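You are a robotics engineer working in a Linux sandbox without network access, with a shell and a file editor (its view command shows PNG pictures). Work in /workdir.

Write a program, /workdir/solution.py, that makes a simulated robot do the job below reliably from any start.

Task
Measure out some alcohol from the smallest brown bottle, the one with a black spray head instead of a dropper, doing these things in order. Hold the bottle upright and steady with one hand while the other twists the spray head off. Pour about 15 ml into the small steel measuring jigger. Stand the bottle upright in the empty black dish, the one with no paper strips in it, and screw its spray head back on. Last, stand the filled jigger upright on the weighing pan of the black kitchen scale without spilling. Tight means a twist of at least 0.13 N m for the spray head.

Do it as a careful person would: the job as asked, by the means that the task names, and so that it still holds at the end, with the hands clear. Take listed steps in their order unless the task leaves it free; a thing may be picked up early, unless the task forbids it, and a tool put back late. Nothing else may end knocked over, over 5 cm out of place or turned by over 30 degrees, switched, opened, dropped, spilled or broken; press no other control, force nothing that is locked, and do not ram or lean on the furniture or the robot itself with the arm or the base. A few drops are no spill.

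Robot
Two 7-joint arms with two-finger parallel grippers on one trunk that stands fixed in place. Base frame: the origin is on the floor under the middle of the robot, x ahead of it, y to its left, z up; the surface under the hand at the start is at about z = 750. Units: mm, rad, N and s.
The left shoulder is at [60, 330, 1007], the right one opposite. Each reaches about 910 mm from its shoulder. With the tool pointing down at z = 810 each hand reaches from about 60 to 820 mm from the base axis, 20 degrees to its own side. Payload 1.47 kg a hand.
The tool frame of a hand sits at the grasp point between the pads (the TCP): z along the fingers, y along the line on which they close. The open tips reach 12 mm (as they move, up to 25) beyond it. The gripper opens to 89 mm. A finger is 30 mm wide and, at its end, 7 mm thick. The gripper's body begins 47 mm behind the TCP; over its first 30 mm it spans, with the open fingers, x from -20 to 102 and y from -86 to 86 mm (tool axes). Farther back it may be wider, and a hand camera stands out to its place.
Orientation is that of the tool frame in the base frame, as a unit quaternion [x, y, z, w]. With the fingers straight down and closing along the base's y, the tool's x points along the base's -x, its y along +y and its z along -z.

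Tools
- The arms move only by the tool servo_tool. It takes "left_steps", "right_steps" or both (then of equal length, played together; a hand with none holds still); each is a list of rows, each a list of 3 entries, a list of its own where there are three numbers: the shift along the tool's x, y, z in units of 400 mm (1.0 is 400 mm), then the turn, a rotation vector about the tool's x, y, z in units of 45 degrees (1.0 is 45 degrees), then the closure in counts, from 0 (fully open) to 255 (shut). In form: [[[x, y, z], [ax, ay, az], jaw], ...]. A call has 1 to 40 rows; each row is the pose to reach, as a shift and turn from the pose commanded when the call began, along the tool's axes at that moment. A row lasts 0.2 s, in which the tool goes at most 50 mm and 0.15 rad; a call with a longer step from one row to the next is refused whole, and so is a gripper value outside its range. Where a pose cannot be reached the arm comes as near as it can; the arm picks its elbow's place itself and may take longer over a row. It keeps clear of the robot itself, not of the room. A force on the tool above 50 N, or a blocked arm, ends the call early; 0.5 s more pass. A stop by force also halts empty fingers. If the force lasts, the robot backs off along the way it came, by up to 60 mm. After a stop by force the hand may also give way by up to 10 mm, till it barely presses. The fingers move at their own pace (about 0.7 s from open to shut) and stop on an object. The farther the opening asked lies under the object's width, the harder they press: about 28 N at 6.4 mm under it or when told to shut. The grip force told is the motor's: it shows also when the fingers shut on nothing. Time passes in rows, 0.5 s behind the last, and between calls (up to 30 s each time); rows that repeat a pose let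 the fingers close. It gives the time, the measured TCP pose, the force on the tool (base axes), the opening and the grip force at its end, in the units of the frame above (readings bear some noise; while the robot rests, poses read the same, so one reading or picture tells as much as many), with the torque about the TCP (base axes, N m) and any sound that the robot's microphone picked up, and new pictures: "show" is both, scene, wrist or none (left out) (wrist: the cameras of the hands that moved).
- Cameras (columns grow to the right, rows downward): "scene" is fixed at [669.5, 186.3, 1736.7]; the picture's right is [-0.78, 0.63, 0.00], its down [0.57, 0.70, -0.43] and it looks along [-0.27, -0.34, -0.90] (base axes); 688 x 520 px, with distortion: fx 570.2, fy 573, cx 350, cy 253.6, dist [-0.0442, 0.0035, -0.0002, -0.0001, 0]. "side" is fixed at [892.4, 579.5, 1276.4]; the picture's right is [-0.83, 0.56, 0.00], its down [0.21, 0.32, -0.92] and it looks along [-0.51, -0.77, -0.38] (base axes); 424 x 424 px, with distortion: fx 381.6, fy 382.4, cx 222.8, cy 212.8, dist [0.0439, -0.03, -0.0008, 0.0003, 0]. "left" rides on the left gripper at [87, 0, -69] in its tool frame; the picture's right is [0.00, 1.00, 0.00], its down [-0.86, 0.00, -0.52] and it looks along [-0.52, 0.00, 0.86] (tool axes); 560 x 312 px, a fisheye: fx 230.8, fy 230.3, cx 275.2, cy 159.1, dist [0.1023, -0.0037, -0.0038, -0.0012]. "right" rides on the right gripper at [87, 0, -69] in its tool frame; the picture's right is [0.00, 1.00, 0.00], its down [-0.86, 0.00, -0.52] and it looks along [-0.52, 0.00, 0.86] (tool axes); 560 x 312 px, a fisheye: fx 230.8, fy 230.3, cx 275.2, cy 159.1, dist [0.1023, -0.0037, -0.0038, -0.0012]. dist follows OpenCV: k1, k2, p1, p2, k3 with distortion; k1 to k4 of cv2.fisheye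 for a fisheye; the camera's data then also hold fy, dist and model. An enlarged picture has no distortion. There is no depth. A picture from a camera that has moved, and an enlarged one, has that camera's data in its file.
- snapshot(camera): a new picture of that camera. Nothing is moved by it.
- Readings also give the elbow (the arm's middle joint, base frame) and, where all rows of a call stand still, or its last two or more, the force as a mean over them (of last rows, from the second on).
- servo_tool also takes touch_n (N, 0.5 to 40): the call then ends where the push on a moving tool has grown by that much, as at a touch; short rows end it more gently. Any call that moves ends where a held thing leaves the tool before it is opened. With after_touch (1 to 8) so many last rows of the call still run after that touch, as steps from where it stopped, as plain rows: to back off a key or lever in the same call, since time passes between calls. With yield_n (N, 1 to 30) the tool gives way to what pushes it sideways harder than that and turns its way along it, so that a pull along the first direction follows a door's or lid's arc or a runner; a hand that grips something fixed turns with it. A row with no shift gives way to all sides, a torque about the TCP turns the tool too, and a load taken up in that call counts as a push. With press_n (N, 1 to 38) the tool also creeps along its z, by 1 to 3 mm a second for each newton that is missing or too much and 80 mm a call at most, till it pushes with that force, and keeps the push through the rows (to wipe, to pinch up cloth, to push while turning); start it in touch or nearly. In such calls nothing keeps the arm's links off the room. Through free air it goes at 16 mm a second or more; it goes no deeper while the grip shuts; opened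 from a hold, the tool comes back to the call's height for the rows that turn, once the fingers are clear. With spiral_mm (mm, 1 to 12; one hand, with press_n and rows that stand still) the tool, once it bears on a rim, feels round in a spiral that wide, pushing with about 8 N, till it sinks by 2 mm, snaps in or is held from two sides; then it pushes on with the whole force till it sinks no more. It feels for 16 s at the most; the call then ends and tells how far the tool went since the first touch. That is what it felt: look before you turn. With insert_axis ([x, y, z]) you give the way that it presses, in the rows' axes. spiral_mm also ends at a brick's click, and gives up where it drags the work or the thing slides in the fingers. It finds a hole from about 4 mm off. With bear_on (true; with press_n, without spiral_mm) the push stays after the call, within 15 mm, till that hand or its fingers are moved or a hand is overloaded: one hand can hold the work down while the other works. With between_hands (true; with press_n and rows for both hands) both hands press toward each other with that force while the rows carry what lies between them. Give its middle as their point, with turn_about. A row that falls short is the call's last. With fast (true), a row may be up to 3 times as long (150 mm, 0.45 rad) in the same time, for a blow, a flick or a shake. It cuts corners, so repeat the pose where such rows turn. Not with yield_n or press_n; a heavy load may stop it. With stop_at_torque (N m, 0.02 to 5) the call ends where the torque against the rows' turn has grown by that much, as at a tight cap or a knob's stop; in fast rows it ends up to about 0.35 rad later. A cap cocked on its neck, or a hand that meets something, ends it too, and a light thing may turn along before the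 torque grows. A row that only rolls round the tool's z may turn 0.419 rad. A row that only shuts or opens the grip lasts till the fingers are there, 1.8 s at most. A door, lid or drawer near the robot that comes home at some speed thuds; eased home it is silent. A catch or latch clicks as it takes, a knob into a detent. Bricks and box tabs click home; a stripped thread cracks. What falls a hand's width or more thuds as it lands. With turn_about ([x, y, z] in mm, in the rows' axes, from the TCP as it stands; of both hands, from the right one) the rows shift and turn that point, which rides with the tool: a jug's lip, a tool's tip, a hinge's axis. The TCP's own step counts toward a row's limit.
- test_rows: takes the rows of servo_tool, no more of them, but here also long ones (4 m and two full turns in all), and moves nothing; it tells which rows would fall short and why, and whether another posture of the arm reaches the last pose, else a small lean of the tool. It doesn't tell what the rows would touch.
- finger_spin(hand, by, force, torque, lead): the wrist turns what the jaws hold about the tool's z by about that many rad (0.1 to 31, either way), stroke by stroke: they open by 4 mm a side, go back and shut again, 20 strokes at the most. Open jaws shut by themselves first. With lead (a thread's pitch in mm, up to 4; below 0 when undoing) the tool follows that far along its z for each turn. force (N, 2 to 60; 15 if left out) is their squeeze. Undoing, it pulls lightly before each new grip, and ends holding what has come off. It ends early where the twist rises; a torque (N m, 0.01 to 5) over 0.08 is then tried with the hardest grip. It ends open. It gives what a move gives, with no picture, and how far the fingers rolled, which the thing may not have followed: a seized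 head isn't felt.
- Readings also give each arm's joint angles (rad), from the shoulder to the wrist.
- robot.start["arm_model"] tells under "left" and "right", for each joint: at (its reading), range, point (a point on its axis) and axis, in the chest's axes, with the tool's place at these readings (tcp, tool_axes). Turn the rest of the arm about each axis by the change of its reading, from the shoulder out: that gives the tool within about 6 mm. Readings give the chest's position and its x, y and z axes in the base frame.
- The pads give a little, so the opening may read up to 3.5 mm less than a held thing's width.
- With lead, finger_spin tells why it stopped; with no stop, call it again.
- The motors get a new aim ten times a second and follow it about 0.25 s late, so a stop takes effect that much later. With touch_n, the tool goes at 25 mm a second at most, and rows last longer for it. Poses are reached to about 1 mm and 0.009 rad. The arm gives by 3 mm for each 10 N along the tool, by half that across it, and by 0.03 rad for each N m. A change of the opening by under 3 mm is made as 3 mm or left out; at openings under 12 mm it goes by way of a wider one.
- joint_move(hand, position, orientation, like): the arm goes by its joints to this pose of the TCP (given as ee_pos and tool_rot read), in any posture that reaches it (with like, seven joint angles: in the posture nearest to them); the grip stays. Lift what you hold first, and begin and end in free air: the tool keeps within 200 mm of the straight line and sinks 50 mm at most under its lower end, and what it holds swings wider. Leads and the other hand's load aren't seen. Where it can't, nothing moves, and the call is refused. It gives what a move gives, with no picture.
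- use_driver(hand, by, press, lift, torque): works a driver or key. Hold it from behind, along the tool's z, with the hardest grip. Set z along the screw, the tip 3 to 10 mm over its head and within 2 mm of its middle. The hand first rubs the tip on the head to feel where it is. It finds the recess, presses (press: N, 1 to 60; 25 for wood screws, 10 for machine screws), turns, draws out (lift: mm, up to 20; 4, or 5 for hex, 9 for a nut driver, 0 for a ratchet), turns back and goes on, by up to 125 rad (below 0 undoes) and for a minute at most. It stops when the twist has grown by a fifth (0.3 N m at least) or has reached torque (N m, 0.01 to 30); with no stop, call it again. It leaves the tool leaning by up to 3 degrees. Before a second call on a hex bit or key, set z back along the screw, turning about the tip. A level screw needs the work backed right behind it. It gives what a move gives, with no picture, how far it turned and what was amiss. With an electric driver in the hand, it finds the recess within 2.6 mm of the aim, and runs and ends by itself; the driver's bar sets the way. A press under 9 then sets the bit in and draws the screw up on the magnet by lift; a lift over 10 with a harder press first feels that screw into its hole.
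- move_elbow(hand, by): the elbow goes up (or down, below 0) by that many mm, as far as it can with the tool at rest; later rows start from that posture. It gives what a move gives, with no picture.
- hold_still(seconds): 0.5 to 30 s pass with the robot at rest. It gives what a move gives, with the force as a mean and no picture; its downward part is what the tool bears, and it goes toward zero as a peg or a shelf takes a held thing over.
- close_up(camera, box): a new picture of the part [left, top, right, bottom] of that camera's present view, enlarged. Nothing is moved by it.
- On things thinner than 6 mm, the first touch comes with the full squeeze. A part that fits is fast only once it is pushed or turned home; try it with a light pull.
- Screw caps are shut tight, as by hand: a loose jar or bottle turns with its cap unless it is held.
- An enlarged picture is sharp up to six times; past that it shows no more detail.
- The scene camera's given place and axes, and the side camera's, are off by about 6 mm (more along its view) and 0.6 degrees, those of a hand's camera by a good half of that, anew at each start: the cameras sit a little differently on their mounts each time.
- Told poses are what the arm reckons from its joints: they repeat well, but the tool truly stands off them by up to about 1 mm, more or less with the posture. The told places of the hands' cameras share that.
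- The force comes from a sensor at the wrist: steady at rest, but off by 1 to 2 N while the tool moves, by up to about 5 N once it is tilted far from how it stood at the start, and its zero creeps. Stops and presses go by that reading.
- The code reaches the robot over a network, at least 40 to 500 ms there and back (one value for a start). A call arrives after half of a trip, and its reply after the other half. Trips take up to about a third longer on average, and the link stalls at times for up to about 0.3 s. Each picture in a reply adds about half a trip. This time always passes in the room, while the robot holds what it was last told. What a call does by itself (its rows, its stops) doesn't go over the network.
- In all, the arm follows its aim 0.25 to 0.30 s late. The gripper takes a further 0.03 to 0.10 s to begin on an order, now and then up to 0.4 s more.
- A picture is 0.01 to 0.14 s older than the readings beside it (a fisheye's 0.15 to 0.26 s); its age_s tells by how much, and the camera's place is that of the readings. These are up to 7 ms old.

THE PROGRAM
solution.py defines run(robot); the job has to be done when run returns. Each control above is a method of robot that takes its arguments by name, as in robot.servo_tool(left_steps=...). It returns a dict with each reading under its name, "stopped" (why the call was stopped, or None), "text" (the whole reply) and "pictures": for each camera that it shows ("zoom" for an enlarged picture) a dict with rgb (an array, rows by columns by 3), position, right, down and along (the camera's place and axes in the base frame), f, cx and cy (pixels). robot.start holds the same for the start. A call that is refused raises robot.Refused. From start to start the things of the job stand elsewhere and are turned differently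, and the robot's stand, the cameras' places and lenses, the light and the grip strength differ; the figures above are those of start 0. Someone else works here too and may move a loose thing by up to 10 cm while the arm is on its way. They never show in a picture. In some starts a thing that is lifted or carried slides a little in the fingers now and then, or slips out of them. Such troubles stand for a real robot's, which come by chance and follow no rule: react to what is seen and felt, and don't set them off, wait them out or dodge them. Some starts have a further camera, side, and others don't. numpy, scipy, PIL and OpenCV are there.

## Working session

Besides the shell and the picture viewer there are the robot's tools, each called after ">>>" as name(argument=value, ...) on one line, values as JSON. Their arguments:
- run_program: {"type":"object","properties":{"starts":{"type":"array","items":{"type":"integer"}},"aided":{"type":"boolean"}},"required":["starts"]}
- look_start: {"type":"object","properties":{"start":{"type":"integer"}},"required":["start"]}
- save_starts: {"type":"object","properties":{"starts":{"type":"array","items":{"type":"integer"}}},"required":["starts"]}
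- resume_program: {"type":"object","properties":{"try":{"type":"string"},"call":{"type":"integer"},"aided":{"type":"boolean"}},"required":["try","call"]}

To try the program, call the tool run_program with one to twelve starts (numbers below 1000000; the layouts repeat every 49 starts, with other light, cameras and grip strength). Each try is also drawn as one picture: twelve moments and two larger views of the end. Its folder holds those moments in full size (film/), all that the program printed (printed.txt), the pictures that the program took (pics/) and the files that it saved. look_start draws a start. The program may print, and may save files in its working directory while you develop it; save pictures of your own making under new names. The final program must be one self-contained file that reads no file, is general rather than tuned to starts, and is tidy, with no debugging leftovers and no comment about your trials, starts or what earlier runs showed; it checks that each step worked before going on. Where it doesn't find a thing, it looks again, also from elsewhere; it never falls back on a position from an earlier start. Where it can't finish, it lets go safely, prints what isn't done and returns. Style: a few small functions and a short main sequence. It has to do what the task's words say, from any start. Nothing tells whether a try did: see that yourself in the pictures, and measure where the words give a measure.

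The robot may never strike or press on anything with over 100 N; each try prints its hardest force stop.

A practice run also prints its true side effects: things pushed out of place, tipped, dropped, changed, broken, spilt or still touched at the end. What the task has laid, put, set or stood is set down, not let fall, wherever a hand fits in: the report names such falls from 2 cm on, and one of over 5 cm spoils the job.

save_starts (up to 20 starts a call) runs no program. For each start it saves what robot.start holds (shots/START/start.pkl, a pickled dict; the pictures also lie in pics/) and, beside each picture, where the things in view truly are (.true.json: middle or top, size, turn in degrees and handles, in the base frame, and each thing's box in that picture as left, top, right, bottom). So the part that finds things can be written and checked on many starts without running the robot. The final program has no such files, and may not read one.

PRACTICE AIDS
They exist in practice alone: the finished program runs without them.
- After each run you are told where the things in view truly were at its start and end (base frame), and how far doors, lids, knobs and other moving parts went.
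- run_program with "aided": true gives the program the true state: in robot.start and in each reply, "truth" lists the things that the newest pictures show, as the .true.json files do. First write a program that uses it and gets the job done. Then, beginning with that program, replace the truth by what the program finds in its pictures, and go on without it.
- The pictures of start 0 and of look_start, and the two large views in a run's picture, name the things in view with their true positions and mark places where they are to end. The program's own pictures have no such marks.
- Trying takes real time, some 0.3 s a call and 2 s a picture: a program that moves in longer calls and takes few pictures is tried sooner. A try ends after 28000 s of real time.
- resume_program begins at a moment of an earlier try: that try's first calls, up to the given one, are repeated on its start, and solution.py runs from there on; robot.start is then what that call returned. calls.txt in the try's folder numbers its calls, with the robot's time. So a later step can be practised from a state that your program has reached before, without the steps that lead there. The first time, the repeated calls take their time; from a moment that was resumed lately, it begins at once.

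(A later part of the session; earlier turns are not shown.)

```bash
cd /workdir && cat final.sh && cat build.sh && cat solution.py | sed -n 1,420p
```

```text
cd /workdir; cat src/[a-f]_*.py | grep -v "^ *note(" | python -c "import sys; sys.stdout.write(sys.stdin.read().rstrip()+'\n')" > solution.py
cd /workdir; cat src/[a-z]_*.py > solution.py
"""Measure 15 ml out of the spray bottle into the jigger, close the bottle in the empty dish, weigh the jigger.

Lengths are in mm and angles in degrees. A pose is (x, y, z, heading, pitch): the fingers point along the
heading, so many degrees below level, and close along a level line. A place is (x, y, z, yaw) of a thing's foot.
"""
from collections import namedtuple
from contextlib import suppress

import cv2
import numpy as np
from scipy import ndimage
from scipy.spatial.transform import Rotation

TABLE = 750.0
UP = np.array([0.0, 0.0, 1.0])
# the thing held, the hand's pitch, the height of the grasp, how far the thing's axis lies beyond the TCP,
# the opening to come in with and the width held
Grip = namedtuple('Grip', 'thing pitch height depth opening width')
GRIP = {'bottle': Grip('bottle', 15, 40, 8, 62, 37.2),
        'jigger': Grip('jigger', 30, 36, 5, 60, 30.4),
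        'head': Grip('head', 8, 76, 15, 50, 22),
        'twist': Grip('head', 90, 93, 0, 36, 22),
        'fallen bottle': Grip('fallen bottle', 50, 29, 0, 80, 38.5),
        'fallen jigger': Grip('fallen jigger', 50, 29, 0, 80, 34),
        'fallen head': Grip('fallen head', 50, 29, 0, 60, 24),
        'raise bottle': Grip('fallen bottle', 105, 21, 8, 56, 37.2),
        'raise jigger': Grip('fallen jigger', 120, 26.5, 5, 56, 32.5),
        'raise head': Grip('fallen head', 98, 12, 15, 44, 22)}
CARRY = 140     # lift that clears the other things
STROKE = 35     # the twisting hand turns this far either way before it would meet the holding hand's camera
LOSS = 'the held thing left the tool'


class Failed(Exception):
    """A step did not work out."""


class Unreachable(Failed):
    """No hand gets at a thing."""


class Slipped(Failed):
    """What a hand held has slipped out of it."""


# ---------------------------------------------------------------- poses and paths

def pointing(heading, pitch):
    heading, pitch = np.broadcast_arrays(np.radians(heading), np.radians(pitch))
    return np.stack([np.cos(heading) * np.cos(pitch), np.sin(heading) * np.cos(pitch), -np.sin(pitch)], -1)


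def frame(pose):
    heading, pitch = pose[..., 3], pose[..., 4]
    return np.stack([pointing(heading, pitch - 90), pointing(heading - 90, 0), pointing(heading, pitch)], -1)


def grasp(kind, foot, heading, up=0, back=0, tilt=0):
    """Pose of a hand that holds a thing whose foot is there, or that waits so far above and behind it."""
    _, pitch, height, depth, _, _ = GRIP[kind]
    tcp = (np.asarray(foot)[..., :3] + UP * up + height * pointing(heading, tilt - 90)
           - (depth + back) * pointing(heading, pitch + tilt))
    return np.stack(np.broadcast_arrays(*np.moveaxis(tcp, -1, 0), heading, pitch + tilt), -1)


def approach(kind, foot, heading):
    """Key poses on the way to a thing: high up, where the camera sees all of it, and at it."""
    return [grasp(kind, foot, heading, 190, 60), grasp(kind, foot, heading, 30, 90), grasp(kind, foot, heading)]


def pouring(jigger, heading, tilt):
    """Pose that keeps the tilted bottle's lip over the jigger's middle and its body clear of the rim."""
    height = np.interp(tilt, [0, 45, 65, 75, 90, 110], [115, 62, 30, 21, 15, 10])
    lip = jigger[..., :3] + UP * (85 + height) + 2 * pointing(heading, 0)
    return grasp('bottle', lip - 80 * pointing(heading, tilt - 90) - 7 * pointing(heading, tilt), heading, tilt=tilt)


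def poised(jigger, heading):
    """Pose just short of pouring, from which the camera sees the bottle's neck and the jigger."""
    return pouring(jigger[:3] + 25 * UP - 35 * pointing(heading, 0), heading, 45)


def viewpoint(grip, place, heading):
    """Pose from which the camera sees a place past the thing that the hand carries."""
    return grasp(grip, place[:3] - 190 * pointing(heading, 0), heading, CARRY, tilt=30 * (grip == 'bottle'))


def scatter(middle, spread, seed, count=2000):
    """Trial headings about a middle one, and a small cost for leaving it."""
    off = np.random.default_rng(seed).uniform(-1, 1, count)
    return middle + spread * off, 0.3 * off ** 2


def trace(keys, step, turn):
    """Poses along straight legs between key poses, at most `step` and `turn` apart."""
    way = []
    for start, end in zip(keys, keys[1:]):
        leg = np.asarray(end) - start
        count = max(np.linalg.norm(leg[..., :3], axis=-1).max() / step,
                    np.linalg.norm(leg[..., 3:], axis=-1).max() / turn)
        way += [start + leg * part for part in np.linspace(0, 1, int(count) + 2)[1:]]
    return way


class Chain:
    """An arm's kinematics, to foresee whether the servo gets along a path."""

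    # balls (x, y, z, radius) that stand for the hand, in the tool frame
    HAND = np.array([[0, 36, 10, 8], [0, -36, 10, 8], [0, 38, -15, 9], [0, -38, -15, 9], [0, 58, -55, 22],
                     [0, -58, -55, 22], [0, 0, -85, 42], [-36, 0, -90, 22], [0, 0, -150, 42], [0, 0, -235, 50],
                     [87, 0, -75, 20]])
    LINKS = [55, 52, 45, 80]  # radii of the wrist, the housing on its side, the forearm next to that, and the elbow

    def __init__(self, start, side):
        model, chest = start['arm_model'][side], np.array(start['chest position'])
        self.zero, (self.low, self.high) = np.array(model['at']), np.array(model['range']).T
        self.points, self.axes = model['point'] + chest, np.array(model['axis'])
        self.tcp, self.tool = model['tcp'] + chest, np.array(model['tool_axes']).T
        self.cross, self.sign = np.cross(np.eye(3), self.axes[:, None]), 1 if side == 'left' else -1
        self.trunk = [(-105, 0, 30, 2000), *((*(arm['point'][0] + chest)[:2], 80, 1080) for arm in start['arm_model'].values())]

    def forward(self, angles):
        """TCP, tool axes, joint places and joint axes for each row of joint angles."""
        turn = (angles - self.zero)[..., None, None]
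        turns = np.eye(3) + np.sin(turn) * self.cross + (1 - np.cos(turn)) * (self.cross @ self.cross)
        rotation, shift, points, axes = np.tile(np.eye(3), (len(angles), 1, 1)), 0, [], []
        for joint in range(7):
            points.append(rotation @ self.points[joint] + shift)
            axes.append(rotation @ self.axes[joint])
            rotation = rotation @ turns[:, joint]
            shift = points[-1] - rotation @ self.points[joint]
        return rotation @ self.tcp + shift, rotation @ self.tool, np.stack(points, 1), np.stack(axes, 1)

    def solve(self, poses, angles, rounds):
        """Least-motion steps of the joints toward the poses."""
        for _ in range(rounds):
            tcp, tool, points, axes = self.forward(angles)
            error = np.hstack([(poses[:, :3] - tcp) / 300, np.cross(tool, frame(poses), axis=1).sum(2) / 2])
            effect = np.concatenate([np.cross(axes, tcp[:, None] - points) / 300, axes], 2)
            normal = effect.transpose(0, 2, 1) @ effect + 1e-3 * np.eye(6)
            step = (effect @ np.linalg.solve(normal, error[..., None]))[..., 0]
            step /= np.maximum(1, np.abs(step).max(1, keepdims=True) / 0.4)
            angles = np.clip(angles + step, self.low, self.high)
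        return angles

    def margins(self, poses, angles, obstacles):
        """Reserves (1 or more is ample, below 0 fails) in reach, joint range, height and clearance."""
        tcp, tool, points, axes = self.forward(angles)
        miss = np.linalg.norm(tcp - poses[:, :3], axis=1) + 100 * np.abs(tool - frame(poses)).max((1, 2))
        housing = points[:, 5] + 48 * self.sign * axes[:, 5]
        links = np.stack([points[:, 5], housing, housing + 90 * self.sign * axes[:, 4], points[:, 3]], 1)
        balls = np.hstack([tcp[:, None] + self.HAND[:, :3] @ tool.transpose(0, 2, 1), links])
        x, y, radius, top = np.array([*obstacles, *self.trunk]).T[..., None, None]
        beside, above = np.hypot(balls[..., 0] - x, balls[..., 1] - y) - radius, balls[..., 2] - top
        gaps = np.hypot(np.maximum(beside, 0), np.maximum(above, 0)).min(0) - [*self.HAND[:, 3], *self.LINKS]
        return np.stack([2 - miss / 2, np.minimum(angles - self.low, self.high - angles).min(1) / 0.4 - 0.1,
                         (2.8 - angles[:, 3]) / 0.3, (links[..., 2] - self.LINKS - TABLE - 10).min(1) / 60,
                         (points[:, 3, 2] - TABLE - 130) / 80, gaps[:, :4].min(1) / 15, gaps[:, 4:].min(1) / 30], 1)

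    def cost(self, keys, angles, obstacles):
        """How tight each path is for an arm that sets out in those postures; infinite where it fails."""
        alive, worst = np.arange(len(angles)), np.ones((len(angles), 7))
        for poses in [keys[0], *trace(keys, 50, 10)]:
            before, angles = angles, self.solve(poses[alive], angles, 2)
            worst[alive] = np.minimum(worst[alive], self.margins(poses[alive], angles, obstacles))
            good = (worst[alive].min(1) > 0) & (np.abs(angles - before).max(1) < 0.5)
            alive, angles = alive[good], angles[good]
            if not len(alive):
                break
        cost = np.full(len(worst), np.inf)
        cost[alive] = ((1 - worst[alive]) ** 2).sum(1)
        return cost

    def postures(self, poses, now):
        """One posture for each pose, found from a random guess or from the present one."""
        guesses = 0.8 * np.random.default_rng(0).uniform(self.low, self.high, (len(poses), 7))
        guesses[::5] = now
        return self.solve(poses, guesses, 25)


# ---------------------------------------------------------------- seeing

GREY, BLUE, SALMON = np.array([[1 / 3] * 3, [0, 0, 1], [4, -3.5, 0]])


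class View:
    """A picture together with the camera that took it."""

    def __init__(self, picture, shift=0):
        self.picture, self.rgb = picture, picture['rgb'].astype(np.float32)
        self.eye = np.array(picture['position']) + shift
        self.axes = np.array([picture['right'], picture['down'], picture['along']])

    def project(self, points):
        lens = self.picture
        x, y, z = np.moveaxis((points - self.eye) @ self.axes.T, -1, 0)
        off = np.hypot(x, y) + 1e-9
        angle = np.minimum(np.arctan2(off, z), 1.5)
        fisheye = lens.get('model') == 'fisheye'
        scale = (angle * np.polyval([*lens['dist'][::-1], 1], angle ** 2) if fisheye else np.tan(angle)) / off
        return lens['cy'] + lens.get('fy', lens['f']) * scale * y, lens['cx'] + lens['f'] * scale * x

    def sample(self, image, points):
        """The image's values where the points appear; NaN outside the picture."""
        return ndimage.map_coordinates(image, self.project(points), order=1, cval=np.nan)

    def contrast(self, points, normals, gap, tint):
        """From -1 to 1: how much more of the tint there is `gap` mm along each normal than against it."""
        rays = points - self.eye
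        far = np.linalg.norm(rays, axis=-1, keepdims=True)
        seen = (normals ** 2).sum(-1, keepdims=True) - ((normals * rays).sum(-1, keepdims=True) / far) ** 2
        across = gap * normals / np.sqrt(np.maximum(seen, 0.1))
        blur = max(0.5, 0.4 * gap * self.picture['f'] / np.median(far))
        tone = np.log(cv2.GaussianBlur(self.rgb, (0, 0), blur) + 20) @ tint
        return np.tanh((self.sample(tone, points + across) - self.sample(tone, points - across)) / 0.6)


def round_outline(walls, rims):
    """Outline of a round thing, as points and outward normals for given places and a given eye.

    Walls are (z, r, z, r, samples). Rims are (z, r, from, to, samples), in degrees from the side that faces
    an eye above them.
    """
    z, r, slope = np.vstack([np.linspace((z0, r0, (r1 - r0) / (z1 - z0)), (z1, r1, (r1 - r0) / (z1 - z0)), 2 * n + 1)[1::2]
                             for z0, r0, z1, r1, n in walls] + [np.zeros((0, 3))]).T
    rim_z, rim_r, rim_angle = np.vstack([np.linspace((h, size, a0), (h, size, a1), n)
                                         for h, size, a0, a1, n in rims] + [np.zeros((0, 3))]).T

    def outline(places, eye):
        x, y, height = (eye - places[:, :3]).T[..., None]
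        graze = np.degrees(np.arccos(np.clip((r + slope * (height - z)) / np.hypot(x, y), -1, 1)))
        angles = np.hstack([graze, -graze, rim_angle + 180 * (height < rim_z)])
        out = pointing(np.degrees(np.arctan2(y, x)) + angles, 0)
        points = places[:, None, :3] + out * np.r_[r, r, rim_r][:, None] + UP * np.r_[z, z, rim_z][:, None]
        return points, out - UP * np.r_[slope, slope, 0.5 * np.cos(np.radians(rim_angle))][:, None]
    return outline


def fallen(outline, radius, middle):
    """Outline of a round thing on its side, its top toward the yaw; its place is `middle` mm along it."""
    def on_side(places, eye):
        axes = frame(np.c_[places, np.zeros(len(places))])
        foot = places[:, None, :3] + UP * radius - middle * axes[:, None, :, 2]
        points, normals = outline(0 * places, ((eye - foot) @ axes)[:, 0])
        return foot + points @ axes.transpose(0, 2, 1), normals @ axes.transpose(0, 2, 1)
    return on_side


def scale_outline(places, eye):
    side, along = np.repeat([0, 90, 180, 270], 5), np.tile(np.linspace(-0.8, 0.8, 5), 4)[:, None]
    out, reach = pointing(places[:, 3:] + side, 0), np.where(side % 180, 85, 110)[:, None]
    points = places[:, None, :3] + out * reach + np.cross(UP, out) * along * (195 - reach)
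    points[..., 2] += np.where(((eye - points) * out).sum(-1) > 0, 4, 18)
    return points, out


def finger_outline(tool):
    """Outline of the wide open fingertips of a hand with these axes."""
    edges = [((-14.3, 44.7, -24), (-14.3, 44.7, 6), (0, -1, 0)), ((-10, 44.3, 9.8), (12, 44.3, 9.8), (0, -1, 0)),
             ((15.7, 47, 9.3), (15.7, 50.5, 9.3), (0, 0, 1)), ((15.7, 51.2, -6), (15.7, 51.2, 8), (0, 1, 0))]
    finger = np.vstack([np.linspace((start, out), (end, out), 5) for start, end, out in edges])
    points, normals = (np.vstack([finger, finger * [1, -1, 1]]) @ tool.T).transpose(1, 0, 2)
    return lambda places, eye: (places[:, None, :3] + points, normals)


def against(outline, tint=BLUE):
    """The pattern of a thing with this outline that has less of the tint than what lies round it."""
    return lambda view, places, gap: view.contrast(*outline(places, view.eye), gap, tint)


def fallen_jigger(view, places, gap):
    """The steel mirrors the table, but for a grey band on top; its very edge may be lighter or darker."""
    band, edge = (fallen(round_outline([(0, 19.7 * part, 32, 12.5 * part, 3), (32, 12.5 * part, 85, 19.7 * part, 5)],
                                       [(0, 19.7, -50, 50, 3), (85, 19.7, 130, 230, 3)]), 19.7, 36) for part in (0.72, 1))
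    return np.hstack([against(band, SALMON)(view, places, max(gap, 2)), abs(against(edge, 2 * BLUE)(view, places, gap))])


def fallen_head(view, places, gap):
    """Black where its shadow is only dark, and with the white dip tube behind it."""
    tube = fallen(round_outline([(36, 2, 62, 2, 3)], []), 10, 76)
    return np.hstack([against(fallen(HEAD, 10.5, 76), (SALMON + BLUE) / 2)(view, places, gap), against(tube, -BLUE)(view, places, 2)])


BOTTLE = round_outline([(3, 18.6, 56, 18.6, 5), (70, 11, 82, 11, 1), (94, 6.9, 110, 6.9, 2)],
                       [(1, 18, -60, 60, 5), (112.5, 6.7, 130, 230, 3), (57, 18, 105, 125, 2), (57, 18, 235, 255, 2)])
JIGGER = round_outline([(0, 19.7, 32, 12.5, 1), (32, 12.5, 70, 17.6, 1)], [(0, 19.7, -40, 40, 3), (85, 19.3, 0, 330, 12)])
HEAD = round_outline([(66, 10.7, 82, 10.7, 3), (94, 6.9, 112, 6.9, 3)], [(66, 10.7, -50, 50, 3), (112.5, 6.7, 140, 220, 2)])
DISH = round_outline([(5, 49, 30, 51.5, 1)], [(30, 51.5, 90, 270, 9), (2, 48, -50, 50, 5)])
DISH_RIM = against(round_outline([], [(28, 53.5, 60, 300, 13), (2, 48, -50, 50, 3)]), SALMON)
NECK = against(round_outline([], [(80, 9, 105, 255, 21)]), GREY)
RIM = against(round_outline([], [(85, 19.0, -130, 130, 24)]))
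# a thing's size, its pattern from afar and from near by, the steps of the search, how far either way
# the search turns it from afar and from near by, and the match that proves it
Shape = namedtuple('Shape', 'radius height rough fine steps turns proof')
SHAPE = {'bottle': Shape(19, 110, against(BOTTLE), against(BOTTLE), (4, 2, 0.8), (0, 0), 0.4),
         'jigger': Shape(20, 85, against(JIGGER), RIM, (4, 0.7, 0.3), (0, 0), 0.46),
         'dish': Shape(53, 30, against(DISH), DISH_RIM, (6, 3, 1.2), (0, 0), 0.35),
         'scale': Shape(140, 18, against(scale_outline), against(scale_outline), (12, 6, 2.4), (90, 18), 0.4),
         'fallen bottle': Shape(70, 37, *[against(fallen(BOTTLE, 18.3, 40))] * 2, (6, 3, 1.2), (180, 180), 0.45),
         'fallen jigger': Shape(52, 40, fallen_jigger, fallen_jigger, (6, 3, 1.2), (180, 180), 0.57),
         'fallen head': Shape(40, 22, against(fallen(HEAD, 10.5, 76)), fallen_head, (4, 2, 0.8), (180, 180), 0.48)}


def grid(middle, reach, step):
    spans = [np.arange(-(size // step), size // step + 1) * step for size in reach]
    return middle + np.stack(np.meshgrid(*spans, indexing='ij'), -1)


def match(pattern, views, places, step):
    """How well a thing with this pattern explains the pictures (1 at best), for each place of a grid."""
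    scores = []
    for part in np.array_split(places.reshape(-1, places.shape[-1]), 1 + places.size // 40000):
        marks = [pattern(view, part, max(0.8 * step, 0.5)) for view in views]
        scores.append(np.nansum(marks, (0, 2)) / np.maximum(np.isfinite(marks).sum((0, 2)), marks[0].shape[1]))
    return np.concatenate(scores).reshape(places.shape[:-1])


def fit(pattern, view, place, reach, steps):
    """Search round a place on ever finer grids; gives the best match and its place."""
    for step in steps:
        places = grid(place, reach, step).reshape(-1, len(place))
        scores = match(pattern, [view], places, step)
        place, reach = places[scores.argmax()], np.sign(reach) * 2 * step
    return scores.max(), place


def strips(views, dish):
    """The share of a dish's inside that is white in every view; a highlight shows in only some."""
    inside = grid(np.zeros(3), [42, 42, 0], 3).reshape(-1, 3)
    inside = dish[:3] + inside[np.linalg.norm(inside, axis=1) < 42] + 20 * UP
    greys = [view.sample(view.rgb.min(2), inside) for view in views]
    return min([np.mean(grey > 130) for grey in greys if np.isfinite(grey).all()], default=1)


def candidates(kind, views, middle, reach):
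    """Match, kind and place of the likeliest few places for a thing round about the middle."""
    shape = SHAPE[kind]
    places = grid(np.array([*middle[:2], TABLE, 0]), [*reach, 0, shape.turns[0]], shape.steps[0])
    scores = match(shape.rough, views, places, shape.steps[0])
    around = ndimage.maximum_filter(scores.max(3, keepdims=True), 40 // shape.steps[0] + 5)
    peaks = (scores == around) & (scores > 0.75 * shape.proof)
    best = np.argsort(-scores[peaks])[:6]
    return [(scores[peaks][number] / shape.proof, kind, places[peaks][number]) for number in best]


def cup_radius(height):
    return 11.7 + (height - 30) * 7.5 / 55


def measure(arm, jigger):
    """Millilitres in the jigger: its rim tells where it is, the far edge of the grey surface how full."""
    view = arm.zoom(jigger[:3] + UP * 75, 36)
    _, place = fit(RIM, view, jigger[:3], [5, 5, 5], [0.7, 0.3])
    levels = np.arange(30, 75, 0.5)
    edges = [round_outline([], [(z, cup_radius(z), 125, 235, 23)])(place[None], view.eye) for z in levels]
    marks = -view.contrast(*np.concatenate(edges, 1), 0.5, GREY).mean(1)
    level = levels[marks.argmax()]
    floor, top = cup_radius(32.5), cup_radius(level)
    return np.pi / 3 * max(level - 32.5, 0) * (floor ** 2 + floor * top + top ** 2) / 1000


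# ---------------------------------------------------------------- one arm

class Arm:
    def __init__(self, robot, side, readings):
        self.robot, self.side, self.readings, self.jaw, self.shunned = robot, side, readings, 0, []
        self.chain = Chain(robot.start, side)
        self.home = self.mirrored([440, 520, 1100, -40, 65])
        self.first = View(robot.start['pictures'][side])
        self.mount = (self.first.eye - self.read('ee_pos')) @ self.tool(), self.first.axes @ self.tool()
        self.trust, self.mount_error, readings[f'{side}_lost_at'] = 0, np.zeros(3), self.home
        self.calibrate(self.first.picture)

    def mirrored(self, pose):
        """This arm's counterpart to a pose of the left one."""
        return np.array(pose, float) * [1, self.chain.sign, 1, self.chain.sign, 1]

    def read(self, name):
        return np.array(self.readings[f'{self.side}_{name}'])

    def tool(self):
        return Rotation.from_quat(self.read('tool_rot')).as_matrix()

    def pose(self, heading=0):
        """The present pose, its heading told as near as may be to the given one."""
        tool = self.tool()
        turned, pitch = np.degrees([np.arctan2(tool[0, 1], -tool[1, 1]), np.arctan2(-tool[2, 2], tool[2, 0])])
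        return np.array([*self.read('ee_pos'), heading + (turned - heading + 180) % 360 - 180, pitch])

    def bearing(self, place):
        x, y = place[:2] - self.chain.points[0, :2]
        return np.degrees(np.arctan2(y, x))

    def call(self, name, **arguments):
        """Make a call that moves the arm; tells what stopped it, and notes where either hand loses its load."""
        try:
            self.readings.update(getattr(self.robot, name)(**arguments))
        except self.robot.Refused as reason:
            raise Unreachable(f'the {self.side} arm cannot make a move: {reason}') from None
        stopped = self.readings['stopped'] or ''
        if LOSS in stopped:
            side = 'left' if 'left hand' in stopped else 'right'
            self.readings[f'{side}_lost_at'] = self.readings[f'{side}_ee_pos']
            if side == self.side:
                raise Slipped(f'the {side} hand lost what it held')
        return stopped

    def rows(self, way):
        tcp, tool = self.read('ee_pos'), self.tool()
        shifts, turns = (way[:, :3] - tcp) @ tool / 400, Rotation.from_matrix(tool.T @ frame(way)).as_rotvec(degrees=True) / 45
        return {f'{self.side}_steps': [[*row, self.jaw] for row in zip(shifts.tolist(), turns.tolist())]}

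    def passes(self, keys):
        """The robot's own verdict on a path from here; it knows better than the plan where its arms would meet."""
        way = np.array(trace([self.pose(keys[0][3]), *keys], 1000, 60))
        try:
            return f'{self.side} hand would fall short' not in self.robot.test_rows(**self.rows(way))
        except self.robot.Refused:  # too long to tell
            return True
```

```bash
cd /workdir && cat solution.py | sed -n 420,790p
```

```text
    def move(self, *keys, step=40, turn=8, slack=6, **feel):
        """Servo through the poses. With a `feel` option, tells whether that stopped the move."""
        goal = np.asarray(keys[-1])
        way, stopped = np.array(trace([self.pose(keys[0][3]), *keys], step, turn) + [goal]), ''
        while len(way) and not stopped:
            done = 40 if len(way) <= 40 else 30
            stopped = self.call('servo_tool', **self.rows(way[:done]), **feel)
            if LOSS in stopped:  # that of the other hand, so this one goes on
                stopped, done = '', np.abs(way - self.pose(way[0, 3])).sum(1).argmin()
            way = way[done:]
        if not feel and np.abs(self.pose(goal[3]) - goal).max() > slack:
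            raise Failed(f'the {self.side} hand could not go where it should')
        return bool(stopped)

    def shift(self, offset, **options):
        return self.move(self.pose() + [*offset, 0, 0], **options)

    def stay(self, **feel):
        if LOSS in self.call('servo_tool', **{f'{self.side}_steps': [[[0, 0, 0], [0, 0, 0], self.jaw]] * 2}, **feel):
            self.stay(**feel)

    def grip(self, opening):
        self.jaw = float(np.clip(255 * (1 - opening / 88.8), 0, 255))
        self.stay()

    def loaded(self):
        return self.jaw == 255 and self.read('opening') > 8

    def holds(self, grip):
        return self.loaded() and abs(self.read('opening') - GRIP[grip].width) < 3

    def plan(self, keys, obstacles=(), extra=0, free=True):
        """Cost, key poses and first posture of the best path; keys is a list of key poses, one row for each path.

        Unless `free`, the arm has to servo there from its present posture.
        """
        keys, now = np.array(keys), self.read('joint angles')
        if free:
            angles, whole = self.chain.postures(keys[0], now), keys
        else:
            angles, whole = np.tile(now, (keys.shape[1], 1)), [np.array([self.pose(k[3]) for k in keys[0]]), *keys]
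        swerve = self.chain.forward((angles + now) / 2)[0] - (whole[0][:, :3] + self.read('ee_pos')) / 2
        effort = 0.03 * np.linalg.norm(angles - now, axis=1) + (swerve ** 2).sum(1) / 400 ** 2
        costs = self.chain.cost(whole, angles, obstacles) + extra + effort
        for posture in self.shunned:
            costs += 3 * (np.abs(angles - posture).max(1) < 0.6)
        for _ in range(0 if free else 5):
            path = keys[:, costs.argmin()]
            if np.isinf(costs.min()) or self.passes(path):
                break
            costs += 3 * (np.abs(keys[..., 3].T - path[:, 3]).max(1) < 20)
        return costs.min(), keys[:, costs.argmin()], angles[costs.argmin()]

    def swing(self, tcp, tool, angles, splits=2):
        """Go by the joints; where the robot finds no way, as for a flip of the wrist, by the posture halfway."""
        try:
            with suppress(Slipped):  # whoever needs the load checks for it
                self.call('joint_move', hand=self.side, position=tcp.tolist(), like=angles.tolist(),
                          orientation=Rotation.from_matrix(tool).as_quat().tolist())
        except Unreachable:
            halfway = (angles + self.read('joint angles')) / 2
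            middle, axes, *_ = self.chain.forward(halfway[None])
            if not splits or middle[0, 2] < TABLE + 220:
                raise
            self.swing(middle[0], axes[0], halfway, splits - 1)
            self.swing(tcp, tool, angles, splits - 1)

    def enter(self, path, angles):
        """Go to a path's start in a given posture; tells whether it can go on. If not, the next plan shuns the posture."""
        with suppress(Unreachable):
            self.swing(path[0, :3], frame(path[0]), angles)
        ready = np.abs(self.pose(path[0, 3]) - path[0]).max() < 6 and (len(path) == 1 or self.passes(path[1:]))
        self.shunned = [] if ready else [*self.shunned, angles]
        return ready

    def travel(self, *keys):
        """Go to the first pose, in a posture from which the servo gets on through the others."""
        for _ in range(5):
            cost, path, angles = self.plan(np.repeat(np.array(keys, float)[:, None], 400, 1))
            if np.isfinite(cost) and self.enter(path, angles):
                return
        raise Unreachable(f'the {self.side} arm finds no way')

    def park(self):
        if np.abs(self.pose() - self.home).max() > 6:
            self.travel(self.home)

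    def overlook(self, point):
        """The view, above the fingers, from over a point of the table; None out of reach. A load is kept as it is."""
        loaded = self.loaded()
        heading, extra = scatter(self.bearing(point), 80, 6, 300)
        pitch = np.full(300, self.pose()[4]) if loaded else np.linspace(45, 80, 300)
        back = np.interp(pitch, [15, 45, 80], [330, 175, 20])[:, None]
        poses = np.c_[[*point, TABLE + 230] - back * pointing(heading, 0), heading, pitch]
        cost, path, angles = self.plan([poses], extra=extra, free=not loaded)
        if np.isinf(cost) or not (loaded or self.enter(path, angles)):
            return None
        if loaded:
            self.move(*path, step=25, slack=np.inf)
        view = self.look()
        view.rgb = view.rgb[:200]
        return view

    def calibrate(self, picture):
        """Find how the camera truly sits on the hand from where it sees the open fingertips."""
        tcp = self.read('ee_pos')
        score, seen = fit(against(finger_outline(self.tool()), GREY), View(picture), tcp, [12, 12, 12], [1.5, 0.6, 0.2])
        if score > self.trust:
            self.trust, self.mount_error = score, (tcp - seen) @ self.tool()

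    def look(self):
        picture = self.robot.snapshot(camera=self.side)['pictures'][self.side]
        if self.trust < 0.7 and self.jaw == 0:
            self.calibrate(picture)
        return View(picture, self.tool() @ self.mount_error)

    def zoom(self, point, radius):
        """Enlarged view of a ball round a point."""
        local = (point - self.read('ee_pos')) @ self.tool() - self.mount_error - self.mount[0]
        middle = np.array(self.first.project(self.first.eye + self.mount[1] @ local @ self.first.axes))
        half = int(np.clip(self.first.picture['f'] * radius / np.linalg.norm(local), 40, 150))
        row, column = np.clip(middle, half, np.array(self.first.rgb.shape[:2]) - half).astype(int).tolist()
        reply = self.robot.close_up(camera=self.side, box=[column - half, row - half, column + half, row + half])
        return View(reply['pictures']['zoom'], self.tool() @ self.mount_error)


# ---------------------------------------------------------------- the table and what stands on it

class Scene:
    CELL = 10
    CELLS = grid(np.array([600, 0, TABLE]), [400, 600, 0], CELL)[:, :, 0]
    LOOKOUTS = [(450, 190, 1100, 0, 75), (540, 190, 1030, 0, 35), (640, 150, 990, -15, 30), (380, 300, 1050, -40, 55)]

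    def __init__(self, robot):
        readings = dict(robot.start)
        self.arms = [Arm(robot, 'left', readings), Arm(robot, 'right', readings)]
        self.places, (self.bare, self.foreign) = {}, np.zeros((2, *self.CELLS.shape[:2]))

    def other(self, arm):
        return self.arms[arm is self.arms[0]]

    def confirm(self, arm, kind, place, proof):
        """Look for a thing about a place in an enlarged picture, and note where it is."""
        shape = SHAPE[kind]
        view = arm.zoom(place[:3] + UP * shape.height / 2, shape.radius + 55)
        score, seen = fit(shape.fine, view, place, [30, 30, 0, shape.turns[1]], shape.steps[1:])
        there = score > (proof if distance(seen, place) < 15 else shape.proof)
        if there:
            self.places[kind] = seen
        return there

    def sight(self, arm, kind):
        """Tells whether a thing is about where it was; for that, less proof will do."""
        return self.confirm(arm, kind, self.places[kind], 0.7 * SHAPE[kind].proof)

    def spot(self, arms, kinds, views, middle, reach):
        """Tells whether a thing of these kinds is at one of the places where the views seem to show it."""
        found = [candidate for kind in kinds for candidate in candidates(kind, views, middle, reach)]
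        for _, kind, place in sorted(found, key=lambda candidate: -candidate[0]):
            taken = any(distance(place, other) < other[2] for other in self.obstacles(kind))
            if taken or self.at(self.foreign, place[None, :3])[0] or kind == 'dish' and strips(views, place) > 0.03:
                continue
            if self.confirm(min(arms, key=lambda arm: distance(arm.pose(), place)), kind, place, SHAPE[kind].proof):
                return True
        return False

    def survey(self):
        """Find the things of the job, the bare parts of the table and those where other dark things stand."""
        missing, seen = ['scale', 'dish', 'bottle', 'jigger'], []
        for pose in self.LOOKOUTS:
            for arm in self.arms:
                arm.travel(arm.mirrored(pose))
            seen += [arm.look() for arm in self.arms]
            for kind in list(missing):
                plain = pose[4] < 70 or SHAPE[kind].height < 50  # a slender thing cannot be told from straight above
                if plain and self.spot(self.arms, [kind], seen[-2:], (600, 0), (400, 550)):
                    missing.remove(kind)
            if len(seen) > 2 and not missing:
                return self.chart(seen)
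        raise Failed(f'cannot find the {missing[0]}')

    def chart(self, views):
        """Note which cells show the table's colour, taken to be the commonest, and which are dark in every view."""
        colour = np.log([np.dstack([view.sample(plane, self.CELLS) for plane in cv2.split(view.rgb + 10)]) for view in views])
        hue, light = colour - colour.mean(3, keepdims=True), colour.mean(3)
        lit = light > np.nanmedian(light, (1, 2), keepdims=True) - 0.6
        usual = np.array([np.median(hues[cells], 0) for hues, cells in zip(hue, lit)])[:, None, None]
        self.bare[:] = (lit & (np.linalg.norm(hue - usual, axis=3) < 0.17)).any(0)
        dark = np.isfinite(light).any(0) & ~lit.any(0)
        self.foreign[:] = ndimage.binary_erosion(ndimage.binary_dilation(dark, iterations=5), iterations=4)
        for kind, place in self.places.items():
            self.foreign[np.linalg.norm(self.CELLS - place[:3], axis=2) < SHAPE[kind].radius + 25] = 0

    def search(self, arm, kind, last):
        """Find a thing again, standing or lying, at its last place or ever farther from it."""
        name = kind.split()[-1]
        self.places.pop(kind, None)
        for middle in sorted(grid(last[:2], [150, 300], 150).reshape(-1, 2), key=lambda point: distance(point, last)):
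            views = [view for aside in (-70, 70) if (view := arm.overlook(middle + [0, aside]))]
            if views and self.spot([arm], SHAPE.keys() & {name, 'fallen ' + name}, views, middle, (170, 170)):
                return
        raise Failed(f'cannot find the {name} again')

    def at(self, chart, points):
        return ndimage.map_coordinates(chart, np.moveaxis(points - self.CELLS[0, 0], -1, 0)[:2] / self.CELL, order=0)

    def obstacles(self, but):
        """Upright cylinders (x, y, radius, top) for the known things but one."""
        found = []
        for kind, place in self.places.items():
            radius, height = SHAPE[kind][:2]
            if kind == 'scale':
                ahead, aside = pointing(place[3] + np.array([0, 90]), 0)[:, :2]
                found += [(*place[:2] + a * ahead + b * aside, 48, TABLE + height) for a in (-72, 0, 72) for b in (-47, 47)]
            elif kind != but:
                found.append((*place[:2], radius, place[2] + height))
        return found

    def clutter(self, place, headings):
        """The share of the table that is not bare under a hand that comes in along each heading."""
        back, aside = grid(np.array([-130, 0]), [120, 60], 20).reshape(-1, 2).T[..., None, None]
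        under = place[:3] + back * pointing(headings, 0) + aside * pointing(headings + 90, 0)
        return 1 - self.at(self.bare, under).mean(0)

    def stand(self, onto):
        """Where the foot of a thing goes that is stood in the dish, on the scale's pan or at a given place."""
        if not isinstance(onto, str):
            return onto
        place = self.places[onto]
        return place + [0, 0, 5, 0] if onto == 'dish' else place + [*(15 * pointing(place[3], 0) + 18 * UP), 0]

    def free_spots(self, kind):
        """Roomy bare places for a thing, in easy reach of both hands; the best comes first."""
        room = self.CELL * ndimage.distance_transform_edt(ndimage.binary_closing(self.bare))
        for x, y, radius, _ in self.obstacles(kind):
            room = np.minimum(room, np.linalg.norm(self.CELLS[..., :2] - [x, y], axis=2) - radius - 25)
        merit = np.minimum(room, 85) - 0.15 * np.linalg.norm(self.CELLS[..., :2] - [500, -50], axis=2)
        spots = []
        for _ in range(6):
            spots.append(np.r_[self.CELLS.reshape(-1, 3)[merit.argmax()], 0])
            merit[np.linalg.norm(self.CELLS - spots[-1][:3], axis=2) < 60] = -np.inf
        return spots


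def distance(place, other):
    return np.hypot(place[0] - other[0], place[1] - other[1])


# ---------------------------------------------------------------- taking and setting down

PROBES = [np.array([*(far * pointing(turn, 0)), 0]) for far, count in ((0, 1), (3.5, 6), (7, 9))
          for turn in np.arange(count) * 360 / count]


def put_paths(scene, arm, grip, onto):
    """Trial paths that set a held thing down, and their costs."""
    place = scene.stand(onto)
    heading, cost = scatter(arm.bearing(place), 90, 1)
    keys = [grasp(grip, place, heading, CARRY), *approach(grip, place, heading)[::-1]]
    if isinstance(onto, str):
        keys.insert(0, viewpoint(grip, place, heading))
    return keys, cost + scene.clutter(place, heading) / 2


def plan_grasp(scene, grip, place, arms, onward):
    """Cost, arm, path and posture of the grasp that best suits the paths which onward(arm) gives."""
    plans, half_turns = [], np.random.default_rng(2).integers(-2, 3, 2000)
    for arm in arms:
        middle, spread = {'fallen': (place[3] + 180 * half_turns, 25),
                          'raise': (place[3] + 360 * (half_turns // 2), 3)}.get(grip.split()[0], (arm.bearing(place), 60))
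        heading, cost = scatter(middle, spread, 3)
        keys, more = onward(arm)
        cost, path, angles = arm.plan([*approach(grip, place, heading), grasp(grip, place, heading, CARRY), *keys],
                                      scene.obstacles(GRIP[grip].thing), cost + more + scene.clutter(place, heading))
        plans.append((cost, arm, path, angles))
    return min(plans, key=lambda plan: plan[0], default=(np.inf, None, None, None))


def take(scene, grip, arms, onward):
    """Grasp a thing, looking at it on the way in. Gives the arm that holds it, or None if it has to be tried anew."""
    kind = GRIP[grip].thing
    planned = scene.places[kind]
    cost, arm, path, angles = plan_grasp(scene, grip, planned, arms, onward)
    if np.isinf(cost):
        raise Unreachable(f'cannot reach the {kind}')
    high, near, heading = *path[:2], path[0, 3]
    scene.other(arm).park()
    if not arm.enter(path, angles):
        return None
    seen = scene.sight(arm, kind)
    if seen:
        arm.move(near)
        seen = scene.sight(arm, kind)
    place = scene.places[kind]
    turned = (place[3] - planned[3] + 180) % 360 - 180
    if seen and distance(place, planned) < 25 and abs(turned) < 15:
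        arm.grip(GRIP[grip].opening)
        arm.move(grasp(grip, place, heading + turned, 20, 60), grasp(grip, place, heading + turned), step=20)
        arm.grip(0)
        if arm.holds(grip):
            return arm
        arm.grip(90)
        arm.move(near, step=20)
    arm.move(high)
    if not seen:
        scene.search(arm, kind, place)


def bring(scene, arm, kind, target, paths):
    """Carry a thing to the start of the best of paths(), and look at the target; gives that path's heading."""
    for _ in range(3):
        keys, extra = paths()
        starts = np.array([arm.pose(key[3] + way) for key, way in zip(keys[0], [-180, 180] * 400)])  # either way round
        cost, path, _ = arm.plan([starts, *(key[:800] for key in keys)], scene.obstacles(kind), extra[:800], free=False)
        if np.isinf(cost):
            raise Failed(f'no way to bring the {kind} where it should go')
        arm.move(*path[:2], step=25, turn=5, slack=60)
        if not isinstance(target, str) or scene.sight(arm, target):
            return path[1, 3]
        scene.search(arm, target, scene.places[target])
    raise Failed(f'cannot keep the {target} in sight')


def lower(arm, grip, place, heading, *keys):
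    """Lower the held thing till it bears; gives how far above its due place that is. It may have slid in the hand."""
    if not arm.move(*keys, grasp(grip, place, heading, -25), step=2, touch_n=3):
        raise Failed(f'the {GRIP[grip].thing} did not come to bear')
    return arm.pose()[2] - grasp(grip, place, heading)[2]


def thread_tube(arm, grip, place, heading):
    """Lower the dip tube into the neck, till the collar bears. Its tip is bent aside, so it may take a few tries."""
    up = 100
    for offset in PROBES:
        arm.move(grasp(grip, place + offset, heading, up + 12), step=15)
        up = lower(arm, grip, place, heading, grasp(grip, place + offset, heading, 50), grasp(grip, place, heading, 30))
        if up < 45:
            return up
        arm.shift(UP * 12)
    raise Failed('the dip tube does not go into the bottle')


def set_down(scene, arm, grip, onto, tries=2):
    """Bring the held thing to where it is to go and stand it there."""
    kind = GRIP[grip].thing
    heading = bring(scene, arm, kind, onto, lambda: put_paths(scene, arm, grip, onto))
    place = scene.stand(onto)
    arm.move(grasp(grip, place, heading, CARRY), step=25)
    if grip == 'head':
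        thread_tube(arm, grip, place, heading)
        return place
    arm.move(grasp(grip, place, heading, 45), step=15)
    up = lower(arm, grip, place, heading)
    if tries > 1 and isinstance(onto, str) and not -3 < up < 20:  # the target may have been moved meanwhile
        arm.shift(UP * (CARRY - up), step=8)
        return set_down(scene, arm, grip, onto, tries - 1)
    if up > 6:
        lower(arm, grip, place, heading)
    scene.places[kind] = place
    return place


def let_go(scene, arm, grip, place):
    """Open the hand and draw back; tells whether the thing is then seen where it was put."""
    high, near, _ = approach(grip, place, arm.pose()[3])
    arm.grip(GRIP[grip].opening)
    arm.move(near, step=20)
    arm.grip(90)
    seen = grip == 'head' or scene.sight(arm, grip)
    arm.move(high)
```

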